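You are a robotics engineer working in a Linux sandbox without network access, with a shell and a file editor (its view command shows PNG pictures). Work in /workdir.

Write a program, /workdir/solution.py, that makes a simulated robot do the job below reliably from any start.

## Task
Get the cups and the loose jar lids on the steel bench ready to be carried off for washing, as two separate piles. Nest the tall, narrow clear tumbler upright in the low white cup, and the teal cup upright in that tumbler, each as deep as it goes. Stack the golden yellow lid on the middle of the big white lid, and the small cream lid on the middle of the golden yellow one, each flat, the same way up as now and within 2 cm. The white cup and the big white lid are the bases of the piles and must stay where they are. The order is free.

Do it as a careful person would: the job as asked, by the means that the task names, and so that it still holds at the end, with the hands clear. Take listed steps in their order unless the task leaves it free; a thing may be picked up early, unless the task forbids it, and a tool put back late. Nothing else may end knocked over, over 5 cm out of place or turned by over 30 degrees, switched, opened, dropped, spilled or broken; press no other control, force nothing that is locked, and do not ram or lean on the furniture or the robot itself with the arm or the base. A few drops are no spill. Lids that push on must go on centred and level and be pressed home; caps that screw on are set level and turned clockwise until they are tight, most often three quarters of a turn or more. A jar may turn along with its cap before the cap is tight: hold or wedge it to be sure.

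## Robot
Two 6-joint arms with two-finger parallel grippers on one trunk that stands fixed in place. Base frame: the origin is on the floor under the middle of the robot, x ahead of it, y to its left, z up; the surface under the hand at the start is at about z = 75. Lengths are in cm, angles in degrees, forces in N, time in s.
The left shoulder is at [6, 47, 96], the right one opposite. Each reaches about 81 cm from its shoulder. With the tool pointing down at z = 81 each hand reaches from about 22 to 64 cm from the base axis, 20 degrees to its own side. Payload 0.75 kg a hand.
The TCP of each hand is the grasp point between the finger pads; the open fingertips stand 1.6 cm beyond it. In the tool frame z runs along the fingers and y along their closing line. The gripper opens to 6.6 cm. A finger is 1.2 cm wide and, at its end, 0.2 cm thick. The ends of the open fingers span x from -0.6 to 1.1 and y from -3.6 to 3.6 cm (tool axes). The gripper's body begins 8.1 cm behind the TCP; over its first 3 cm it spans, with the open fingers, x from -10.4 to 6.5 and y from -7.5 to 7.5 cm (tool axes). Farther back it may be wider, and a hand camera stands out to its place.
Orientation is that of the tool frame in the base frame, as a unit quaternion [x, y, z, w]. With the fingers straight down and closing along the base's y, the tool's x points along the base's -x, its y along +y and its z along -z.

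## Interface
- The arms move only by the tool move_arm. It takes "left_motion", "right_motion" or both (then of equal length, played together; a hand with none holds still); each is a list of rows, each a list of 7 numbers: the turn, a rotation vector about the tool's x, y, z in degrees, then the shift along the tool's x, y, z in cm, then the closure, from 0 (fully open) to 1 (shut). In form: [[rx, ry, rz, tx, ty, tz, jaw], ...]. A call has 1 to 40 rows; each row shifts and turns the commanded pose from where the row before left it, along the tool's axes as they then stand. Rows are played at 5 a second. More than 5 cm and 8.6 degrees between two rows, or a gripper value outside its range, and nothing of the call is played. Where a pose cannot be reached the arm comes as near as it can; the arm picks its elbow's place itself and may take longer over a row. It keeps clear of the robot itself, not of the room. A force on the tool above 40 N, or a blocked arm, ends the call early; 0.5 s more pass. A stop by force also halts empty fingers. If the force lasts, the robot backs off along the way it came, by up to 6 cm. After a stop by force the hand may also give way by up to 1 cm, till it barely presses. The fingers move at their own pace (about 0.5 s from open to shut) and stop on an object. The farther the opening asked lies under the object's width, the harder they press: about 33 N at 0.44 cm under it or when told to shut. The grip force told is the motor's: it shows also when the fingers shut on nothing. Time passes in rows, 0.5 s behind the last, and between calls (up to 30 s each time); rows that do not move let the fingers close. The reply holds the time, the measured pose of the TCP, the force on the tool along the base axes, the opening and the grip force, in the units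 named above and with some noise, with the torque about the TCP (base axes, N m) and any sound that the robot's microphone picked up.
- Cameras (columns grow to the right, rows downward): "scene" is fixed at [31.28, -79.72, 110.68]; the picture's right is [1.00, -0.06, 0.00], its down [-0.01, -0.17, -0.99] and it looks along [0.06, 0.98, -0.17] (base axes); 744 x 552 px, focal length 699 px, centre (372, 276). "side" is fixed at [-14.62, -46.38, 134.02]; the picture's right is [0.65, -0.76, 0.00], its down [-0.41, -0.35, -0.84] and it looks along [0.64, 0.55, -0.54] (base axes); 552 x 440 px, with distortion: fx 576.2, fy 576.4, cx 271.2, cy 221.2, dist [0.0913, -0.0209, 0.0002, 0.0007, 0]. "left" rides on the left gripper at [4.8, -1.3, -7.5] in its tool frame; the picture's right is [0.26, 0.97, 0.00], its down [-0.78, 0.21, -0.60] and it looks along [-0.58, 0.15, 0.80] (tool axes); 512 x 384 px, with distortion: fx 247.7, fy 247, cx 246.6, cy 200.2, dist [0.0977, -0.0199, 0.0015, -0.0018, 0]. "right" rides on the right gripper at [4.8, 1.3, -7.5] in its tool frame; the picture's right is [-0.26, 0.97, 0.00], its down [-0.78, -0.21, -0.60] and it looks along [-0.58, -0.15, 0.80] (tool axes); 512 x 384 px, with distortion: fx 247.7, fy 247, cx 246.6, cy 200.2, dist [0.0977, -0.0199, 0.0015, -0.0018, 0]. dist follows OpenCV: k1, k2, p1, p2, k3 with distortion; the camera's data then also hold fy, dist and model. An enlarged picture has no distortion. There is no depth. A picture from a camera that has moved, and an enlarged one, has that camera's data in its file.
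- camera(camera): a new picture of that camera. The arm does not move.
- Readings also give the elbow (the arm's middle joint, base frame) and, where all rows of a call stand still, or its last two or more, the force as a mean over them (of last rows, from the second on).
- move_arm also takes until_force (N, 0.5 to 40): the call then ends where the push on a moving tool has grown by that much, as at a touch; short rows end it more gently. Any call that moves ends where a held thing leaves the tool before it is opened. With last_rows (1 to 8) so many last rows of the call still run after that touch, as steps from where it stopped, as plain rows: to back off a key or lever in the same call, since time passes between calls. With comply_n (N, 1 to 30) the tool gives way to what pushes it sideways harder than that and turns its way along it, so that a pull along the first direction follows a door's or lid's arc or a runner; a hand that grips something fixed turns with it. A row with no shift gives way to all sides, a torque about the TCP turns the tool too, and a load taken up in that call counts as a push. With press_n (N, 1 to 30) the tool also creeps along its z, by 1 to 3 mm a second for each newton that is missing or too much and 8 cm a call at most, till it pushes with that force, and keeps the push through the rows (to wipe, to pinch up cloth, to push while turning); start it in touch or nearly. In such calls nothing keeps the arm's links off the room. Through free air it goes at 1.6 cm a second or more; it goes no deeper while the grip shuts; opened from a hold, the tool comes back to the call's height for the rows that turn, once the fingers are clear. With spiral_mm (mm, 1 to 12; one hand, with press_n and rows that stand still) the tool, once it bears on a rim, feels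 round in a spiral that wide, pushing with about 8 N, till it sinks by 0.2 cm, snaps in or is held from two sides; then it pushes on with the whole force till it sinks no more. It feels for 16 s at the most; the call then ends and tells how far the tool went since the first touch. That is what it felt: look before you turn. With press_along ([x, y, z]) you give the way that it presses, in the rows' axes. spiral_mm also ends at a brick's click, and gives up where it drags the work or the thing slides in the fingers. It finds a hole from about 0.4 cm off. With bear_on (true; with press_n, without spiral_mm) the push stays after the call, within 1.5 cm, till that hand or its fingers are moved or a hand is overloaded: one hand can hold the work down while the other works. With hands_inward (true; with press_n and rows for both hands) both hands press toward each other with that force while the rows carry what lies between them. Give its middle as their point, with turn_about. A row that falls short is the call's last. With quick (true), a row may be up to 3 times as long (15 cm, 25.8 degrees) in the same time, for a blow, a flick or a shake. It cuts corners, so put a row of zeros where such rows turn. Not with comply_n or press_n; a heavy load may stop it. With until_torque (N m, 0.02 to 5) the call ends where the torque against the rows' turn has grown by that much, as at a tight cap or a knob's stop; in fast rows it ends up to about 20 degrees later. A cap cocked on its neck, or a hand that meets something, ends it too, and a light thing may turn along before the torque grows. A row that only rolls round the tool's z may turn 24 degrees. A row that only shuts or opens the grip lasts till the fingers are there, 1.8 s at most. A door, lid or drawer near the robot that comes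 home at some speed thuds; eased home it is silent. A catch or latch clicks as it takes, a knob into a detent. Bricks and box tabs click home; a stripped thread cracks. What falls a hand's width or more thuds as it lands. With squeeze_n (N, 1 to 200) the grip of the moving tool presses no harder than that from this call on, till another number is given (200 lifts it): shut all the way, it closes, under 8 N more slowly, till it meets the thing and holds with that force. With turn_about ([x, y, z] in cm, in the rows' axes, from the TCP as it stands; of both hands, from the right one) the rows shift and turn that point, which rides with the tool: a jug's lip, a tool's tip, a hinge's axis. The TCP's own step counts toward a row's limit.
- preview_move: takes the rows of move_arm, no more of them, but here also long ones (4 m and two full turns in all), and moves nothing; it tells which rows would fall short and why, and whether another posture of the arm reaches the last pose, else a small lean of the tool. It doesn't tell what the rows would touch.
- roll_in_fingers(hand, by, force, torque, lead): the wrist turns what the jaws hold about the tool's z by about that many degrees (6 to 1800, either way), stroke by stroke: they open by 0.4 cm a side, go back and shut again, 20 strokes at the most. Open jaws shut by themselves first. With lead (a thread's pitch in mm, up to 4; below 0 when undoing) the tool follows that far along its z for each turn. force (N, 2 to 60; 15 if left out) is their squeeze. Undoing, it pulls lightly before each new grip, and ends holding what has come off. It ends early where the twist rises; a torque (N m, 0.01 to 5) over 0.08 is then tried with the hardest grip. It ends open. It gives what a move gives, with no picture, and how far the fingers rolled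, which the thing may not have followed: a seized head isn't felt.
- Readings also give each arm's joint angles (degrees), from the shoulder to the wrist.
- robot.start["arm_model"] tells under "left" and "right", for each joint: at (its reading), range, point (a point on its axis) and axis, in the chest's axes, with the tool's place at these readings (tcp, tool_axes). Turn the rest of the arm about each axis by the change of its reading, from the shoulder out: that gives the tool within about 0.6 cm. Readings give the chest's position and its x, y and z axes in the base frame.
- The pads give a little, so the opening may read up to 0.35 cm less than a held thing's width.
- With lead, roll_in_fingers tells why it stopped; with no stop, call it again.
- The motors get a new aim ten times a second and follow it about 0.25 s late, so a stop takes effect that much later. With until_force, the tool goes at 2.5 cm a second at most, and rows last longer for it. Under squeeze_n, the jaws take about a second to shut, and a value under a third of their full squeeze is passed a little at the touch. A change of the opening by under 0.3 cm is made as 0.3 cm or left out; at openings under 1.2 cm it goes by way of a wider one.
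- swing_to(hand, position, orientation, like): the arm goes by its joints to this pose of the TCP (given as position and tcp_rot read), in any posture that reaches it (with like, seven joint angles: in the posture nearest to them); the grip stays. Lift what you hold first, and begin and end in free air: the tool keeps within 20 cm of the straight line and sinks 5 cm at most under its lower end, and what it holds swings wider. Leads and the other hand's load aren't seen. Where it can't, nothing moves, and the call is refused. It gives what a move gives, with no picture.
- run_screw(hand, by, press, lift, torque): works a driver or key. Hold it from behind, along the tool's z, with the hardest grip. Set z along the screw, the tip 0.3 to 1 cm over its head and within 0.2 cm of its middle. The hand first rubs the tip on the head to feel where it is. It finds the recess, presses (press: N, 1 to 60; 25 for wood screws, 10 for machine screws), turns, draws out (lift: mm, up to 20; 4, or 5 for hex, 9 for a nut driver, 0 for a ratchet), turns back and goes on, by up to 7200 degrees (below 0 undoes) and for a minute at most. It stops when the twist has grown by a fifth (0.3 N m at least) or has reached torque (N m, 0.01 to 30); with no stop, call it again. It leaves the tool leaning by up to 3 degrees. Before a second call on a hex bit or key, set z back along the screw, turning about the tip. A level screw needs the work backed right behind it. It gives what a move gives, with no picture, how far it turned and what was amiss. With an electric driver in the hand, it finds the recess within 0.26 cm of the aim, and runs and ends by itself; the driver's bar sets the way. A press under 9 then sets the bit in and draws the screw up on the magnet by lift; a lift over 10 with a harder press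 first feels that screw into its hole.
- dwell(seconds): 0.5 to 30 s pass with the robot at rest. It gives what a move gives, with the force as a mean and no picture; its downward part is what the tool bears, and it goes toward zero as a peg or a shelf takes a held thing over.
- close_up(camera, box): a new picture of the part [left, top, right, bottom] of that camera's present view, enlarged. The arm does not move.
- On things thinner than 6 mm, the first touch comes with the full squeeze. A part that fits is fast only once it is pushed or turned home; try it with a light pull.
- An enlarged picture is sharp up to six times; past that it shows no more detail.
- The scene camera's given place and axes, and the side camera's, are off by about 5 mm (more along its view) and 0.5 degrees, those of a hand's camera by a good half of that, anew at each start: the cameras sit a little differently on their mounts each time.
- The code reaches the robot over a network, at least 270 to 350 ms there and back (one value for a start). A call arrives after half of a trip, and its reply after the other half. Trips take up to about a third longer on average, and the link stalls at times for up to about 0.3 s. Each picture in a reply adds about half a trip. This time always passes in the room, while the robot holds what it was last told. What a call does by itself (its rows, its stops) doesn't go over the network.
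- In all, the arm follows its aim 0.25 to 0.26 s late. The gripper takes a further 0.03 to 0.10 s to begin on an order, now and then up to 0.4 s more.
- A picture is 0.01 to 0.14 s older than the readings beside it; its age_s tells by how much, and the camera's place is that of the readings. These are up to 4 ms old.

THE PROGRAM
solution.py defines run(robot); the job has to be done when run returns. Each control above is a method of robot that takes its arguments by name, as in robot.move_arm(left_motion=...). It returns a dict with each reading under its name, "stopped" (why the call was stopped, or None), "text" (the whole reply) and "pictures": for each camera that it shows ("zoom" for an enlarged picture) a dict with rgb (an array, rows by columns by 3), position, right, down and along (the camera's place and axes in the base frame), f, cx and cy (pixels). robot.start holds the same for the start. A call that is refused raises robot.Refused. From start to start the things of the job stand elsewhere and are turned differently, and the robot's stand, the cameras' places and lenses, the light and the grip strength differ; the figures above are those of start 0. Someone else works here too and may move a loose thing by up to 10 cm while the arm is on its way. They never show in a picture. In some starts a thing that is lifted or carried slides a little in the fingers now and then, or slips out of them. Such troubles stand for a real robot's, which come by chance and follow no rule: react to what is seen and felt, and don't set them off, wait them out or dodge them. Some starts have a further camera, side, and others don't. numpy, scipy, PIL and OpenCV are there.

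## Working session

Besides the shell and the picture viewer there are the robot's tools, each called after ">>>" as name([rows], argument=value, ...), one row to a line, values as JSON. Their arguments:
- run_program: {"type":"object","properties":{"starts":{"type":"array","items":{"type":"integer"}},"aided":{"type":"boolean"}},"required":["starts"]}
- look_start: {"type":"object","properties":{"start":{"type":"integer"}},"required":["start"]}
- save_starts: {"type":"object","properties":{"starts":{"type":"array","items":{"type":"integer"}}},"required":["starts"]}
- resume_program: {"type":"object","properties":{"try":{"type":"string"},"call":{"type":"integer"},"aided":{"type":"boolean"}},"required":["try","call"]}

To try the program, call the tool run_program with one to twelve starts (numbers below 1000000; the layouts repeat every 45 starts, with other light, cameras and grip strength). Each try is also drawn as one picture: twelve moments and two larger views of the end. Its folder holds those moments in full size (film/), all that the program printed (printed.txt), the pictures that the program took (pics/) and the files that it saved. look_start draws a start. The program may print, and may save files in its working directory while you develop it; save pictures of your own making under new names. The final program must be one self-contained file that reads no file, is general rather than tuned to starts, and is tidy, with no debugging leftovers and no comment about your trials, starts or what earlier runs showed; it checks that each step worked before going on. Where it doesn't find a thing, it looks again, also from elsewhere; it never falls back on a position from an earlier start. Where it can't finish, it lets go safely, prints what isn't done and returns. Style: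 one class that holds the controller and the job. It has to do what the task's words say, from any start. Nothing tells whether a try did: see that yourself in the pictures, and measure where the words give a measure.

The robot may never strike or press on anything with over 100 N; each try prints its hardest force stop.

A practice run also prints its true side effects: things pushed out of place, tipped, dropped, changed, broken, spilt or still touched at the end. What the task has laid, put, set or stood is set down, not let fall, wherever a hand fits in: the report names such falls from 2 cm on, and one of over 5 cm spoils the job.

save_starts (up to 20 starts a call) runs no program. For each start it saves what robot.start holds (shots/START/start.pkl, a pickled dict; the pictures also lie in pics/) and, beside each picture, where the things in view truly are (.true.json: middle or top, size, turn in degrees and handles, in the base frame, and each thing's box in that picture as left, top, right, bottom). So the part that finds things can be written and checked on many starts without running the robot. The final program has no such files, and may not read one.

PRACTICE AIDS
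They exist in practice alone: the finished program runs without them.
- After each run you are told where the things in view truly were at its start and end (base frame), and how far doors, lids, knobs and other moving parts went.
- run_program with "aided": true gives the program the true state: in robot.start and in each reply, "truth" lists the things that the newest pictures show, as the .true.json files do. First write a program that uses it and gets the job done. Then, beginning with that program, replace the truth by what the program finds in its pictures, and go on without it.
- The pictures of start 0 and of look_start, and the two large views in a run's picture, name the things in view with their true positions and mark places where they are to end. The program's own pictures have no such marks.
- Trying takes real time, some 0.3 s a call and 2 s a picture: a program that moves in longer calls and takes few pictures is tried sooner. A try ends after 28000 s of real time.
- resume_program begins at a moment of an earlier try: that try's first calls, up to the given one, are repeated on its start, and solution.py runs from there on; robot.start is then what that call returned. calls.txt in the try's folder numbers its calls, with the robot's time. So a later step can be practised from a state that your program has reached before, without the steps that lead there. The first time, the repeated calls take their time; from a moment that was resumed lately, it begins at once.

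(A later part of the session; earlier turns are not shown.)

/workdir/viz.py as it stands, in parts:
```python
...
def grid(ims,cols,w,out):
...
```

>>> run_program(starts=[40,41,42,43,44])

```text
start 40: the program ran to its end; ended at 283 s after 159 calls; force stops 0; side effects: none; picture: runs/042_start40/film.png
truly, at the start (base frame, cm): tooth glass middle [50.3, -22.9, 80.3], turned -92.0 degrees; weighing cup middle [36.0, -17.3, 78.0], turned 114.0 degrees; rinsing cup middle [52.4, -13.7, 79.3], turned 26.0 degrees; day cream lid middle [44.0, -5.0, 75.6], turned 90.0 degrees; night cream lid middle [32.0, -3.0, 75.6], turned 90.0 degrees; eye balm lid middle [40.0, 5.0, 75.6], turned 90.0 degrees; shoe polisher switch middle [48.5, 18.0, 85.0], slid to 0.0 (shut 0.0, open 2.2); polishing brush middle [58.0, -0.7, 87.0], turned to -0.0 degrees (shut 0.0, open 360.0); shoe polisher middle [58.0, 14.0, 85.0], turned -90.0 degrees; shoe dryer middle [48.5, -47.0, 87.5], turned -90.0 degrees
truly, at the end (base frame, cm): tooth glass middle [36.0, -17.4, 80.7], turned -99.0 degrees; weighing cup middle [36.0, -17.3, 78.0], turned 114.0 degrees; rinsing cup middle [36.0, -17.4, 83.0], turned 40.0 degrees; day cream lid middle [31.8, -2.9, 76.9], turned 90.0 degrees; night cream lid middle [32.0, -3.0, 75.6], turned 90.0 degrees; eye balm lid middle [31.9, -2.9, 78.2], turned 90.0 degrees; shoe polisher switch middle [48.5, 18.0, 85.0], slid to 0.0 (shut 0.0, open 2.2); left ankle boot middle [32.0, 47.0, 84.3], turned 90.0 degrees; shoe polisher middle [58.0, 14.0, 85.0], turned -90.0 degrees; shoe dryer middle [48.5, -47.0, 87.5], turned -90.0 degrees; polishing brush middle [58.0, -0.7, 87.0], turned to -0.0 degrees (shut 0.0,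 open 360.0); shoe dryer start button middle [59.7, -57.0, 89.0], slid to -0.0 (shut 0.0, open 0.3)
truly, parts that move: shoe polisher switch slides from 0 (shut) to 22 (open) mm: 0 at the start, 0 to 0 on the way, 0 at the end; polishing brush turns from 0 (shut) to 360 (open) degrees: -0 at the start, -0 to -0 on the way, -0 at the end; shoe dryer start button slides from 0 (shut) to 3 (open) mm: -0 at the start, -0 to -0 on the way, -0 at the end

start 41: the program ran to its end; ended at 320 s after 188 calls; force stops 1, the hardest at 40 N; side effects: none; picture: runs/042_start41/film.png
truly, at the start (base frame, cm): tooth glass middle [49.7, -12.4, 80.3], turned -93.0 degrees; weighing cup middle [34.6, -9.8, 78.0], turned 165.0 degrees; rinsing cup middle [62.1, -16.7, 79.3], turned 74.0 degrees; day cream lid middle [49.0, 0.0, 75.6], turned 90.0 degrees; night cream lid middle [37.0, 2.0, 75.6], turned 90.0 degrees; eye balm lid middle [45.0, 10.0, 75.6], turned 90.0 degrees; shoe polisher switch middle [53.5, 23.0, 85.0], slid to 0.0 (shut 0.0, open 2.2); polishing brush middle [63.0, 4.3, 87.0], turned to -0.0 degrees (shut 0.0, open 360.0); shoe polisher middle [63.0, 19.0, 85.0], turned -90.0 degrees
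truly, at the end (base frame, cm): tooth glass middle [34.8, -9.9, 80.7], turned -94.0 degrees; weighing cup middle [34.6, -9.8, 78.0], turned 165.0 degrees; rinsing cup middle [34.8, -9.9, 83.1], turned 81.0 degrees; day cream lid middle [37.0, 2.0, 76.9], turned 90.0 degrees; night cream lid middle [37.0, 2.0, 75.6], turned 90.0 degrees; eye balm lid middle [37.0, 2.1, 78.2], turned 75.0 degrees; shoe polisher switch middle [53.5, 23.0, 85.0], slid to 0.0 (shut 0.0, open 2.2); left ankle boot middle [37.0, 52.0, 84.3], turned 90.0 degrees; dehumidifier switch middle [56.5, 55.0, 108.0], slid to 0.0 (shut 0.0, open 2.0); shoe polisher middle [63.0, 19.0, 85.0], turned -90.0 degrees; shoe dryer middle [53.5, -42.0, 87.5], turned -90.0 degrees; shoe dryer start button middle [64.7, -52.0, 89.0], slid to -0.0 (shut 0.0, open 0.3)
truly, parts that move: shoe polisher switch slides from 0 (shut) to 22 (open) mm: 0 at the start, 0 to 0 on the way, 0 at the end; polishing brush turns from 0 (shut) to 360 (open) degrees: -0 at the start, -0 to -0 on the way, -0 at the end; dehumidifier switch slides from 0 (shut) to 20 (open) mm: 0 at the start, 0 to 0 on the way, 0 at the end; shoe dryer start button slides from 0 (shut) to 3 (open) mm: -0 at the start, -0 to -0 on the way, -0 at the end
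Setback: the clear tumbler is not seen where it should be.
Setback: a move was stopped: stopped in row 3 (right hand): the force on the tool passed its limit at 40 N (the readings are from after the stop); the commanded pose is now the measured one.

start 42: the program ran to its end; ended at 308 s after 169 calls; force stops 0; side effects: none; picture: runs/042_start42/film.png
truly, at the start (base frame, cm): tooth glass middle [50.9, -21.7, 80.3], turned -93.0 degrees; weighing cup middle [34.6, -16.3, 78.0], turned -179.0 degrees; rinsing cup middle [66.9, -12.8, 79.3], turned 114.0 degrees; day cream lid middle [54.0, 0.0, 75.6], turned 90.0 degrees; night cream lid middle [42.0, 2.0, 75.6], turned 90.0 degrees; eye balm lid middle [50.0, 10.0, 75.6], turned 90.0 degrees; shoe polisher switch middle [58.5, 23.0, 85.0], slid to 0.0 (shut 0.0, open 2.2); polishing brush middle [68.0, 4.3, 87.0], turned to -0.0 degrees (shut 0.0, open 360.0)
truly, at the end (base frame, cm): tooth glass middle [34.6, -16.1, 80.7], turned -102.0 degrees; weighing cup middle [34.6, -16.3, 78.0], turned -179.0 degrees; rinsing cup middle [34.6, -16.1, 83.0], turned 119.0 degrees; day cream lid middle [42.1, 2.0, 76.9], turned 90.0 degrees; night cream lid middle [42.0, 2.0, 75.6], turned 90.0 degrees; eye balm lid middle [42.0, 2.1, 78.2], turned 90.0 degrees; shoe polisher switch middle [58.5, 23.0, 85.0], slid to 0.0 (shut 0.0, open 2.2); left ankle boot middle [42.0, 52.0, 84.3], turned 90.0 degrees
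truly, parts that move: shoe polisher switch slides from 0 (shut) to 22 (open) mm: 0 at the start, 0 to 0 on the way, 0 at the end; polishing brush turns from 0 (shut) to 360 (open) degrees: -0 at the start, -0 to -0 on the way, -0 at the end; shoe dryer start button slides from 0 (shut) to 3 (open) mm: -0 at the start, -0 to -0 on the way, -0 at the end

start 43: the program ran to its end; ended at 290 s after 160 calls; force stops 0; side effects: none; picture: runs/042_start43/film.png
truly, at the start (base frame, cm): tooth glass middle [56.4, -23.0, 80.3], turned -130.0 degrees; weighing cup middle [32.7, -21.2, 78.0], turned -11.0 degrees; rinsing cup middle [44.4, -21.6, 79.3], turned -65.0 degrees; day cream lid middle [44.0, -5.0, 75.6], turned 90.0 degrees; night cream lid middle [32.0, -3.0, 75.6], turned 90.0 degrees; eye balm lid middle [40.0, 5.0, 75.6], turned 90.0 degrees; shoe polisher switch middle [48.5, 18.0, 85.0], slid to 0.0 (shut 0.0, open 2.2); polishing brush middle [58.0, -0.7, 87.0], turned to -0.0 degrees (shut 0.0, open 360.0); shoe polisher middle [58.0, 14.0, 85.0], turned -90.0 degrees
truly, at the end (base frame, cm): tooth glass middle [32.5, -21.3, 80.7], turned -139.0 degrees; weighing cup middle [32.7, -21.2, 78.0], turned -11.0 degrees; rinsing cup middle [32.5, -21.2, 83.1], turned -72.0 degrees; day cream lid middle [32.0, -3.3, 76.9], turned 89.0 degrees; night cream lid middle [32.1, -3.4, 75.6], turned 91.0 degrees; eye balm lid middle [31.9, -3.4, 78.2], turned 90.0 degrees; shoe polisher switch middle [48.5, 18.0, 85.0], slid to 0.0 (shut 0.0, open 2.2); shoe polisher middle [58.0, 14.0, 85.0], turned -90.0 degrees; left ankle boot middle [32.0, 47.0, 84.3], turned 90.0 degrees; shoe dryer middle [48.5, -47.0, 87.5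], turned -90.0 degrees; polishing brush middle [58.0, -0.7, 87.0], turned to -0.0 degrees (shut 0.0, open 360.0); shoe dryer start button middle [59.7, -57.0, 89.0], slid to -0.0 (shut 0.0, open 0.3)
truly, parts that move: shoe polisher switch slides from 0 (shut) to 22 (open) mm: 0 at the start, 0 to 0 on the way, 0 at the end; polishing brush turns from 0 (shut) to 360 (open) degrees: -0 at the start, -0 to -0 on the way, -0 at the end; shoe dryer start button slides from 0 (shut) to 3 (open) mm: -0 at the start, -0 to -0 on the way, -0 at the end

start 44: the program ran to its end; ended at 303 s after 167 calls; force stops 0; side effects: none; picture: runs/042_start44/film.png
truly, at the start (base frame, cm): tooth glass middle [45.8, -10.2, 80.3], turned 159.0 degrees; weighing cup middle [32.1, -13.9, 78.0], turned 149.0 degrees; rinsing cup middle [59.4, -13.1, 79.3], turned 115.0 degrees; day cream lid middle [49.0, 5.0, 75.6], turned 90.0 degrees; night cream lid middle [37.0, 7.0, 75.6], turned 90.0 degrees; eye balm lid middle [45.0, 15.0, 75.6], turned 90.0 degrees; shoe polisher switch middle [53.5, 28.0, 85.0], slid to 0.0 (shut 0.0, open 2.2); polishing brush middle [63.0, 9.3, 87.0], turned to -0.0 degrees (shut 0.0, open 360.0); shoe polisher middle [63.0, 24.0, 85.0], turned -90.0 degrees
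truly, at the end (base frame, cm): tooth glass middle [31.5, -12.9, 80.7], turned 151.0 degrees; weighing cup middle [31.6, -13.1, 78.0], turned 155.0 degrees; rinsing cup middle [31.5, -12.9, 83.0], turned 110.0 degrees; day cream lid middle [36.9, 7.0, 76.9], turned 91.0 degrees; night cream lid middle [37.0, 7.0, 75.6], turned 90.0 degrees; eye balm lid middle [37.0, 7.0, 78.2], turned 90.0 degrees; shoe polisher switch middle [53.5, 28.0, 85.0], slid to 0.0 (shut 0.0, open 2.2); left ankle boot middle [37.0, 57.0, 84.3], turned 90.0 degrees; shoe polisher middle [63.0, 24.0, 85.0], turned -90.0 degrees; shoe dryer middle [53.5, -37.0, 87.5], turned -90.0 degrees; shoe dryer start button middle [64.7, -47.0, 89.0], slid to -0.0 (shut 0.0, open 0.3); polishing brush middle [63.0, 9.3, 87.0], turned to -0.0 degrees (shut 0.0, open 360.0)
truly, parts that move: shoe polisher switch slides from 0 (shut) to 22 (open) mm: 0 at the start, 0 to 0 on the way, 0 at the end; polishing brush turns from 0 (shut) to 360 (open) degrees: -0 at the start, -0 to -0 on the way, -0 at the end; shoe dryer start button slides from 0 (shut) to 3 (open) mm: -0 at the start, -0 to -0 on the way, -0 at the end
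```

View /workdir/runs/040_start36/film.png

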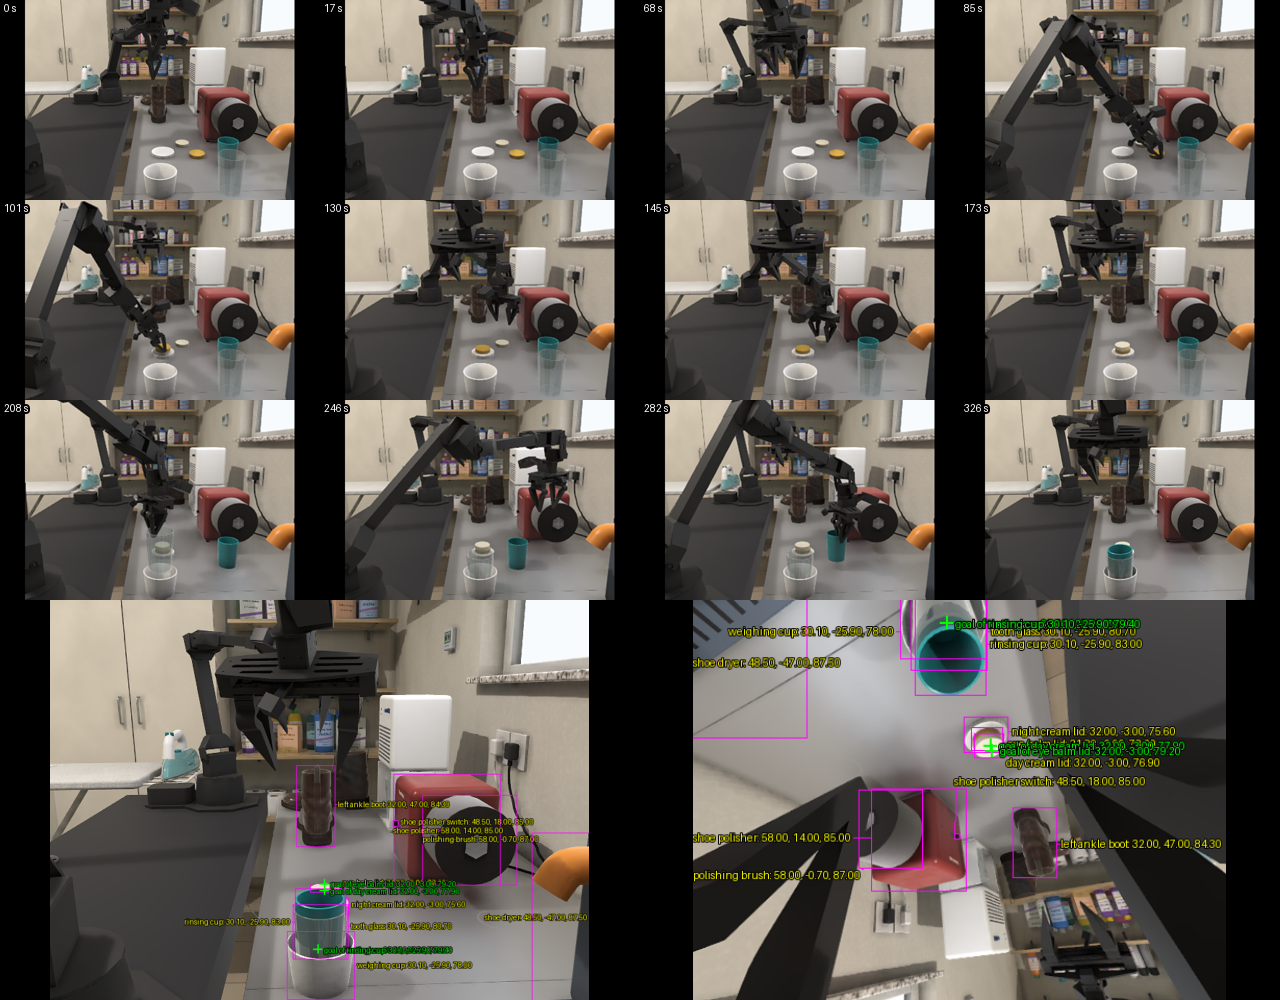

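```bash
cd /workdir && for s in 41 44; do echo "== $s"; awk '{printf "%s:%s:%s ", $1,$2,substr($4,1,4)} NR%14==0 {print ""}' runs/042_start$s/calls.txt | tail -n 8; echo; ls runs/042_start$s/pics | grep png | tail -n 62 | sed 's/.png//' | tr '\n' ' '; echo; done
```

```text
== 41
85:161.6:clos 86:167.7:move 87:174.0:move 88:174.3:clos 89:174.8:clos 90:175.3:clos 91:175.9:clos 92:179.7:move 93:180.0:clos 94:180.7:clos 95:181.2:clos 96:181.7:clos 97:185.4:move 98:187.0:move 
99:188.2:swin 100:188.5:clos 101:189.0:came 102:189.5:came 103:190.1:clos 104:191.8:came 105:192.3:came 106:192.8:came 107:193.3:came 108:200.0:move 109:204.1:move 110:204.5:clos 111:205.0:clos 112:205.4:clos 
113:205.9:clos 114:209.7:move 115:210.1:clos 116:210.6:clos 117:211.1:clos 118:211.7:clos 119:215.8:move 120:217.4:move 121:220.1:move 122:220.5:clos 123:221.0:clos 124:221.6:clos 125:222.1:clos 126:227.7:move 
127:228.0:clos 128:228.7:clos 129:229.2:clos 130:229.7:clos 131:233.6:move 132:237.2:move 133:238.7:move 134:241.1:move 135:243.6:move 136:243.9:clos 137:244.4:clos 138:244.9:clos 139:245.5:clos 140:249.2:move 
141:253.4:move 142:253.7:clos 143:254.2:clos 144:254.7:clos 145:255.2:clos 146:258.6:move 147:260.2:move 148:260.6:clos 149:261.1:clos 150:261.6:clos 151:262.1:clos 152:266.3:move 153:267.9:move 154:270.5:move 
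155:270.8:clos 156:271.4:clos 157:271.8:clos 158:272.3:clos 159:275.3:move 160:276.9:move 161:277.2:clos 162:277.7:came 163:278.2:came 164:278.7:clos 165:286.2:move 166:286.6:clos 167:287.1:clos 168:287.6:clos 
169:288.1:clos 170:291.6:move 171:295.2:move 172:296.7:move 173:297.0:clos 174:297.5:clos 175:298.0:clos 176:298.7:clos 177:302.4:move 178:305.0:move 179:305.4:clos 180:305.9:clos 181:306.4:clos 182:306.9:clos 
183:314.7:move 184:318.0:move 185:318.3:clos 186:318.8:clos 187:319.3:clos 188:319.8:clos 
115_zoom 116_zoom 120_zoom 121_right 122_left 124_zoom 125_scene 126_right 127_left 128_side 132_zoom 133_zoom 134_zoom 135_zoom 137_zoom 138_zoom 139_zoom 140_zoom 145_zoom 146_zoom 147_zoom 148_zoom 151_zoom 152_zoom 153_zoom 154_zoom 161_zoom 162_zoom 163_zoom 164_zoom 167_zoom 168_zoom 170_zoom 171_zoom 174_zoom 175_zoom 176_zoom 177_zoom 182_zoom 183_zoom 184_zoom 185_zoom 188_zoom 189_right 190_left 191_zoom 194_zoom 195_zoom 196_zoom 197_zoom 201_zoom 202_zoom 203_zoom 204_zoom 208_zoom 209_zoom 210_zoom 211_zoom 214_zoom 215_zoom 217_zoom 218_zoom 
== 44
57:120.6:clos 58:121.2:clos 59:121.8:clos 60:125.6:move 61:125.9:clos 62:126.5:clos 63:127.1:clos 64:127.7:clos 65:131.2:move 66:132.6:move 67:134.9:move 68:135.3:clos 69:135.9:clos 70:136.4:clos 
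71:136.9:clos 72:142.1:move 73:142.5:clos 74:143.2:clos 75:143.8:clos 76:144.4:clos 77:147.9:move 78:149.6:move 79:150.9:move 80:153.4:move 81:155.7:move 82:156.0:clos 83:156.6:clos 84:157.2:clos 
85:157.7:clos 86:168.5:move 87:171.0:move 88:176.3:move 89:176.7:clos 90:177.3:clos 91:177.8:clos 92:178.4:clos 93:182.1:move 94:182.5:clos 95:183.1:clos 96:183.6:clos 97:184.2:clos 98:188.5:move 
99:190.2:move 100:192.8:move 101:193.2:clos 102:193.7:clos 103:194.3:clos 104:194.9:clos 105:200.8:move 106:201.1:clos 107:201.7:clos 108:202.3:clos 109:202.8:clos 110:213.0:move 111:213.3:clos 112:213.9:clos 
113:214.5:clos 114:215.1:clos 115:218.3:move 116:222.0:move 117:223.5:move 118:225.9:move 119:228.2:move 120:228.6:clos 121:229.2:clos 122:229.7:clos 123:230.2:clos 124:234.3:move 125:238.0:move 126:238.3:clos 
127:238.9:clos 128:239.4:clos 129:240.0:clos 130:243.4:move 131:243.8:clos 132:244.3:clos 133:244.9:clos 134:245.5:clos 135:249.2:move 136:250.9:move 137:252.6:move 138:255.3:move 139:255.7:clos 140:256.2:clos 
141:256.8:clos 142:257.4:clos 143:265.3:move 144:265.6:clos 145:266.2:clos 146:266.8:clos 147:267.4:clos 148:270.9:move 149:272.6:move 150:276.3:move 151:277.7:move 152:278.1:clos 153:278.6:clos 154:279.2:clos 
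155:279.7:clos 156:283.5:move 157:286.1:move 158:286.5:clos 159:287.2:clos 160:287.8:clos 161:288.4:clos 162:297.4:move 163:300.3:move 164:300.7:clos 165:301.3:clos 166:301.8:clos 167:302.4:clos 
085_zoom 086_zoom 089_zoom 090_zoom 091_zoom 092_zoom 099_zoom 100_zoom 101_zoom 102_zoom 108_zoom 109_zoom 110_zoom 112_zoom 114_zoom 115_zoom 116_zoom 117_zoom 122_zoom 123_zoom 124_zoom 125_zoom 128_zoom 129_zoom 130_zoom 131_zoom 134_zoom 135_zoom 136_zoom 137_zoom 144_zoom 145_zoom 146_zoom 147_zoom 151_zoom 152_zoom 153_zoom 154_zoom 156_zoom 157_zoom 158_zoom 159_zoom 165_zoom 166_zoom 167_zoom 168_zoom 171_zoom 172_zoom 173_zoom 174_zoom 179_zoom 180_zoom 181_zoom 182_zoom 186_zoom 187_zoom 188_zoom 189_zoom 193_zoom 194_zoom 195_zoom 196_zoom 
```

View /workdir/runs/042_start41/film.png

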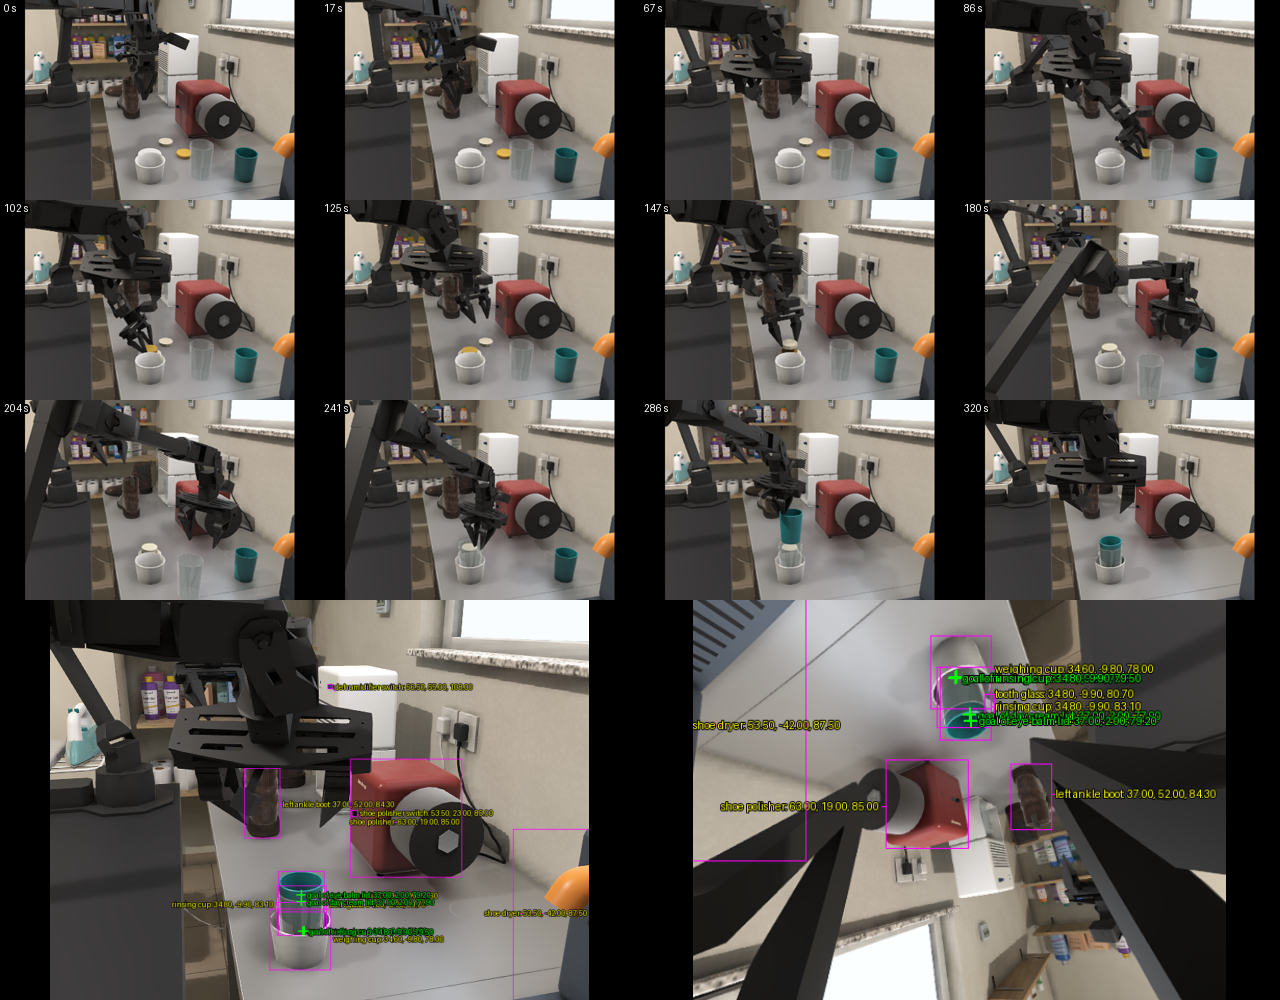

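```bash
cd /workdir && python3 - <<'E'
import cv2, viz
d='runs/042_start44/pics/'
n=['122','123','124','125','128','129','130','131','134','135','136','137','144','145','146','147']
viz.grid([(cv2.imread(d+x+'_zoom.png'),x) for x in n],4,400,'view/s44.png')
d='runs/042_start41/pics/'
n=['182_zoom','183_zoom','184_zoom','185_zoom','188_zoom','189_right','190_left','191_zoom']
viz.grid([(cv2.imread(d+x+'.png'),x) for x in n],4,400,'view/s41.png')
E
```

```text
(no output)
```

View /workdir/view/s44.png

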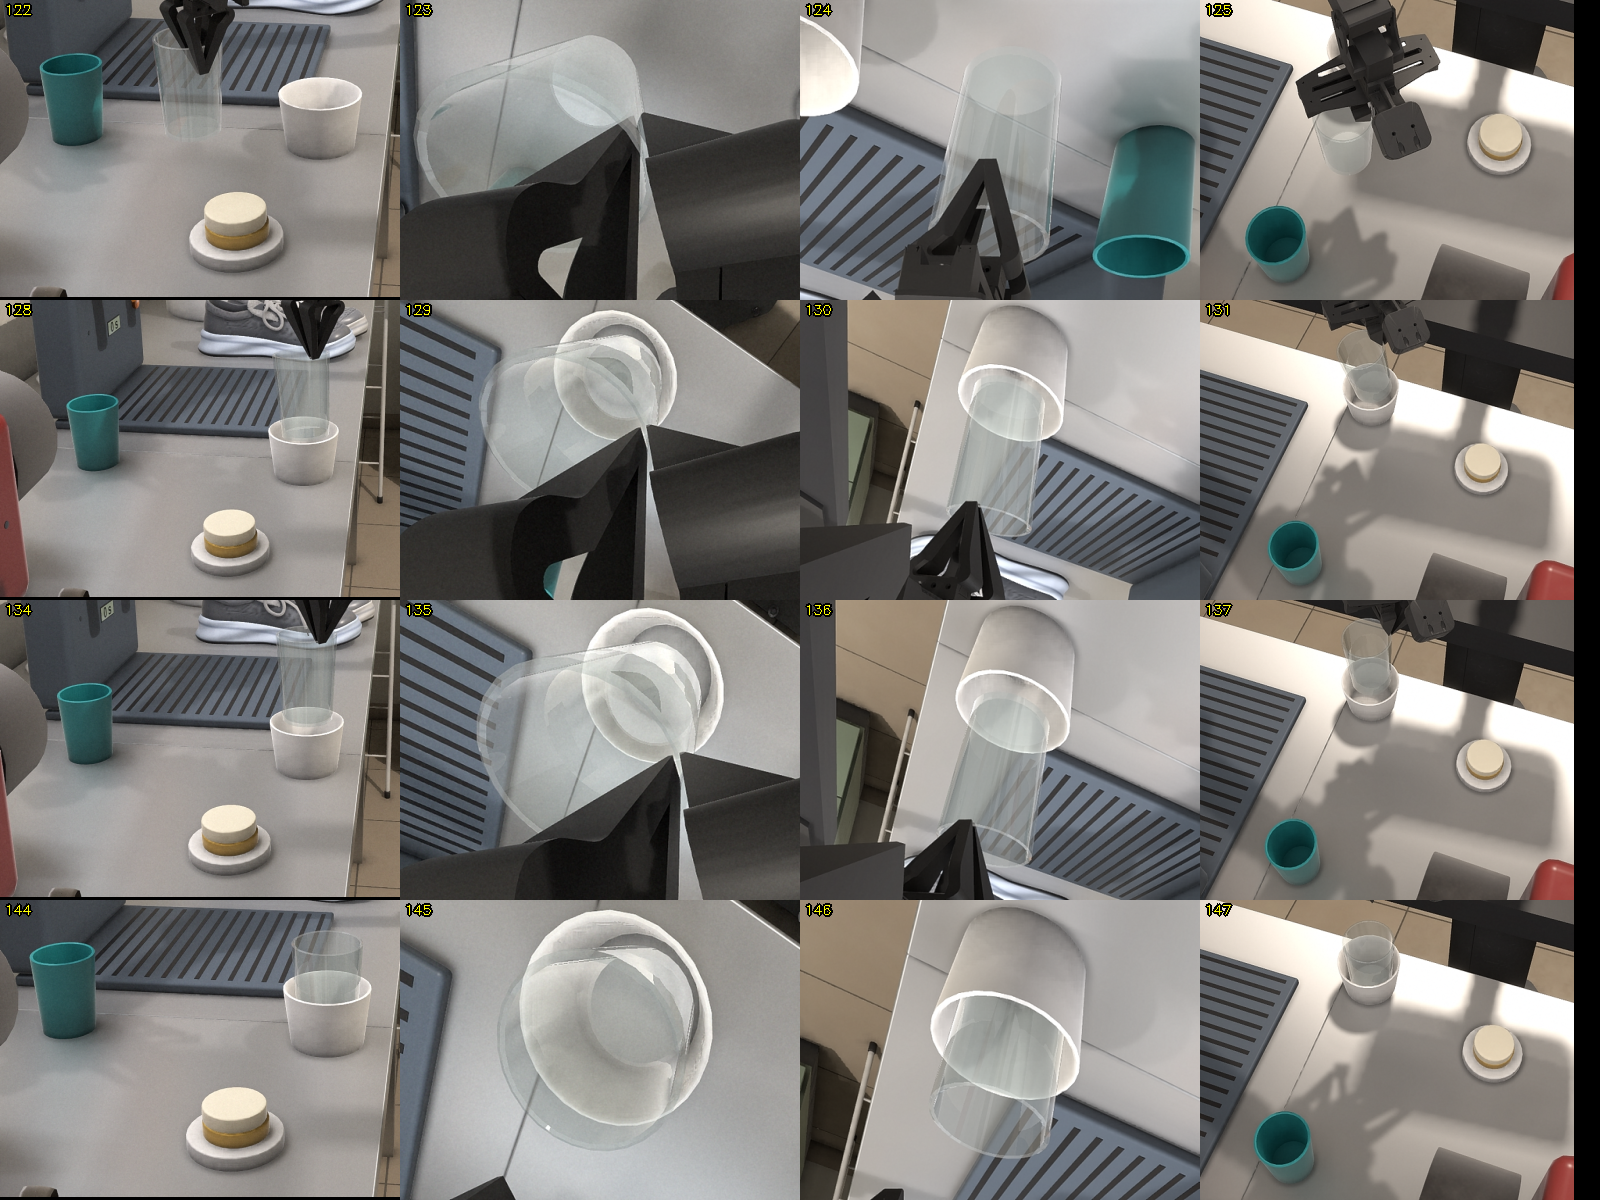

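View /workdir/view/s41.png

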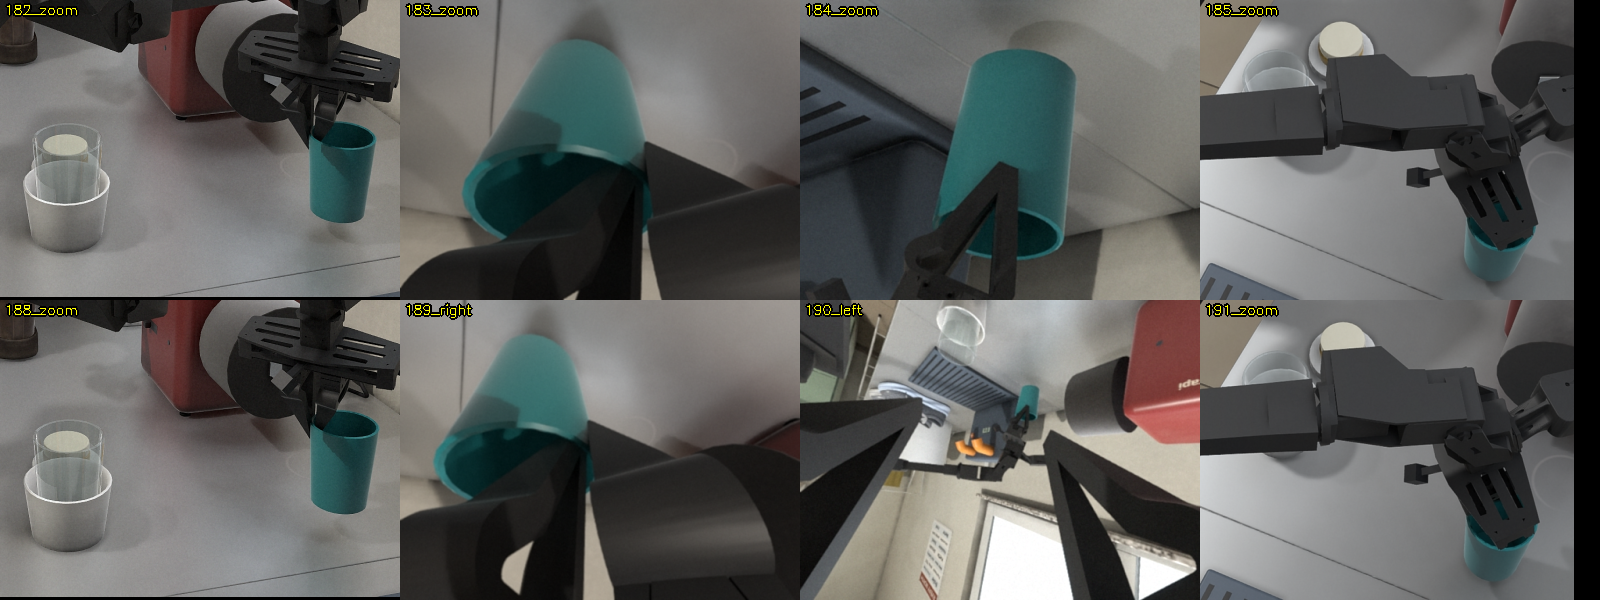

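```bash
cd /workdir && for d in runs/039_* runs/040_* runs/042_*; do echo -n "$(basename $d):dwell=$(grep -c dwell $d/calls.txt) "; done; echo; cmp solution.py runs/042_start44/solution.py && cmp solution.py runs/039_start587/solution.py && echo "solution.py is the tested file"; grep -nE "dbg|say\(|open\(|pickle|truth|import os|import sys" solution.py; grep -c "^class " solution.py; grep -n "print(" solution.py; python3 - <<'E'
import cv2, viz, glob
ims=[]
for r in ['040_start31','040_start39','042_start42']:
    d='runs/'+r+'/'
    calls=[l.split() for l in open(d+'calls.txt')]
    pics=[p for p in sorted(glob.glob(d+'pics/*.png')) if '/000_' not in p]
    shots=[c for c in calls if c[3] in('camera','close_up')]
    assert len(pics)==len(shots)
    num={int(c[0]) for c in shots}
    first=[(c,p) for c,p in zip(shots,pics) if int(c[0])-1 not in num and int(c[0])>92][:14]
    row=[(cv2.imread(p),r[-2:]+' c'+c[0]) for c,p in first]
    ims+=row+[(0*row[0][0],'')]*(14-len(row))
viz.grid(ims,7,260,'view/slides.png')
E
```

```text
039_start587:dwell=0 039_start591:dwell=0 039_start596:dwell=3 039_start601:dwell=0 039_start604:dwell=0 039_start608:dwell=1 039_start612:dwell=0 039_start614:dwell=0 040_start30:dwell=1 040_start31:dwell=1 040_start32:dwell=0 040_start33:dwell=1 040_start34:dwell=0 040_start35:dwell=0 040_start36:dwell=0 040_start37:dwell=0 040_start38:dwell=0 040_start39:dwell=0 042_start40:dwell=0 042_start41:dwell=0 042_start42:dwell=0 042_start43:dwell=0 042_start44:dwell=0 
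solution.py is the tested file
1
1522:                print(f"Setback: {trouble}.")
1529:                print(f"Not done: the {shape.name} is not seen in its place with the {base.name}.")
1531:                print(f"Not done: the {shape.name} sits {self.over_seat(shape):.1f} cm too high.")
```

View /workdir/view/slides.png

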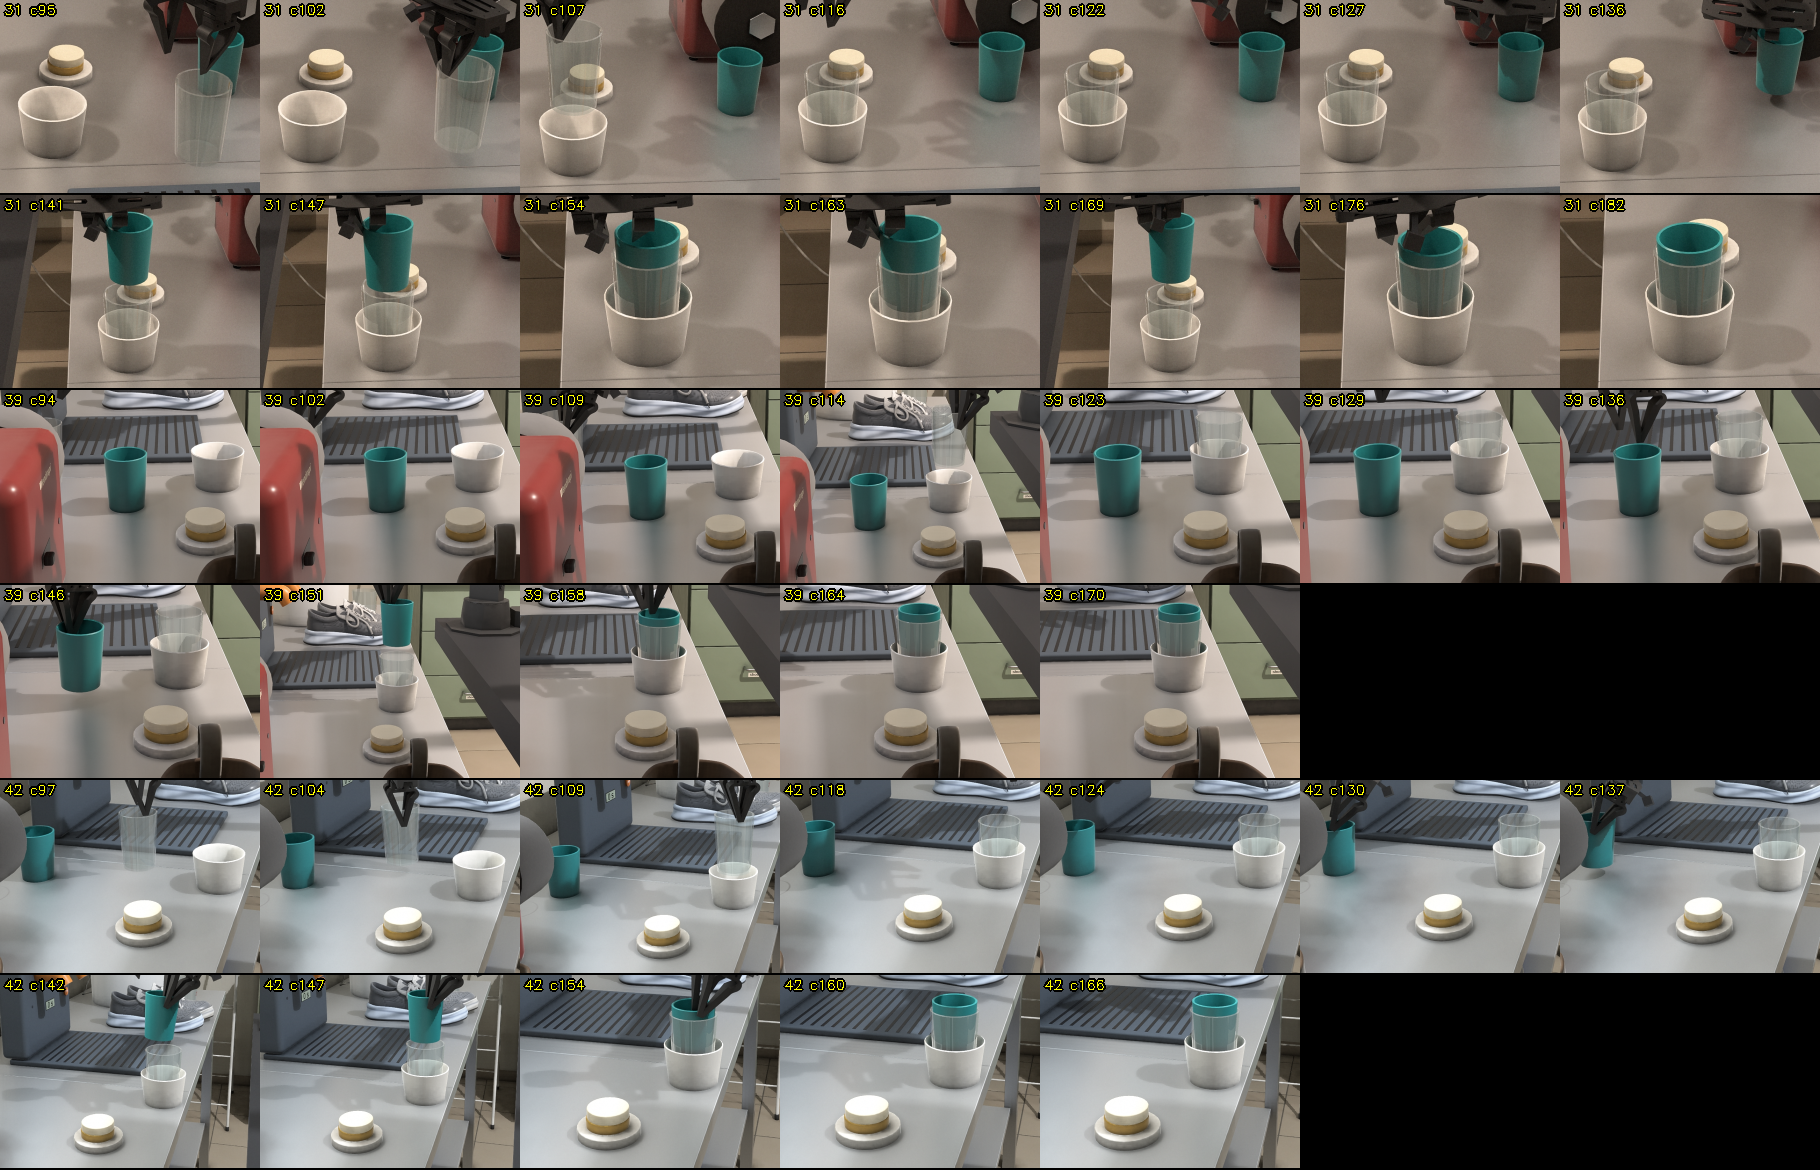

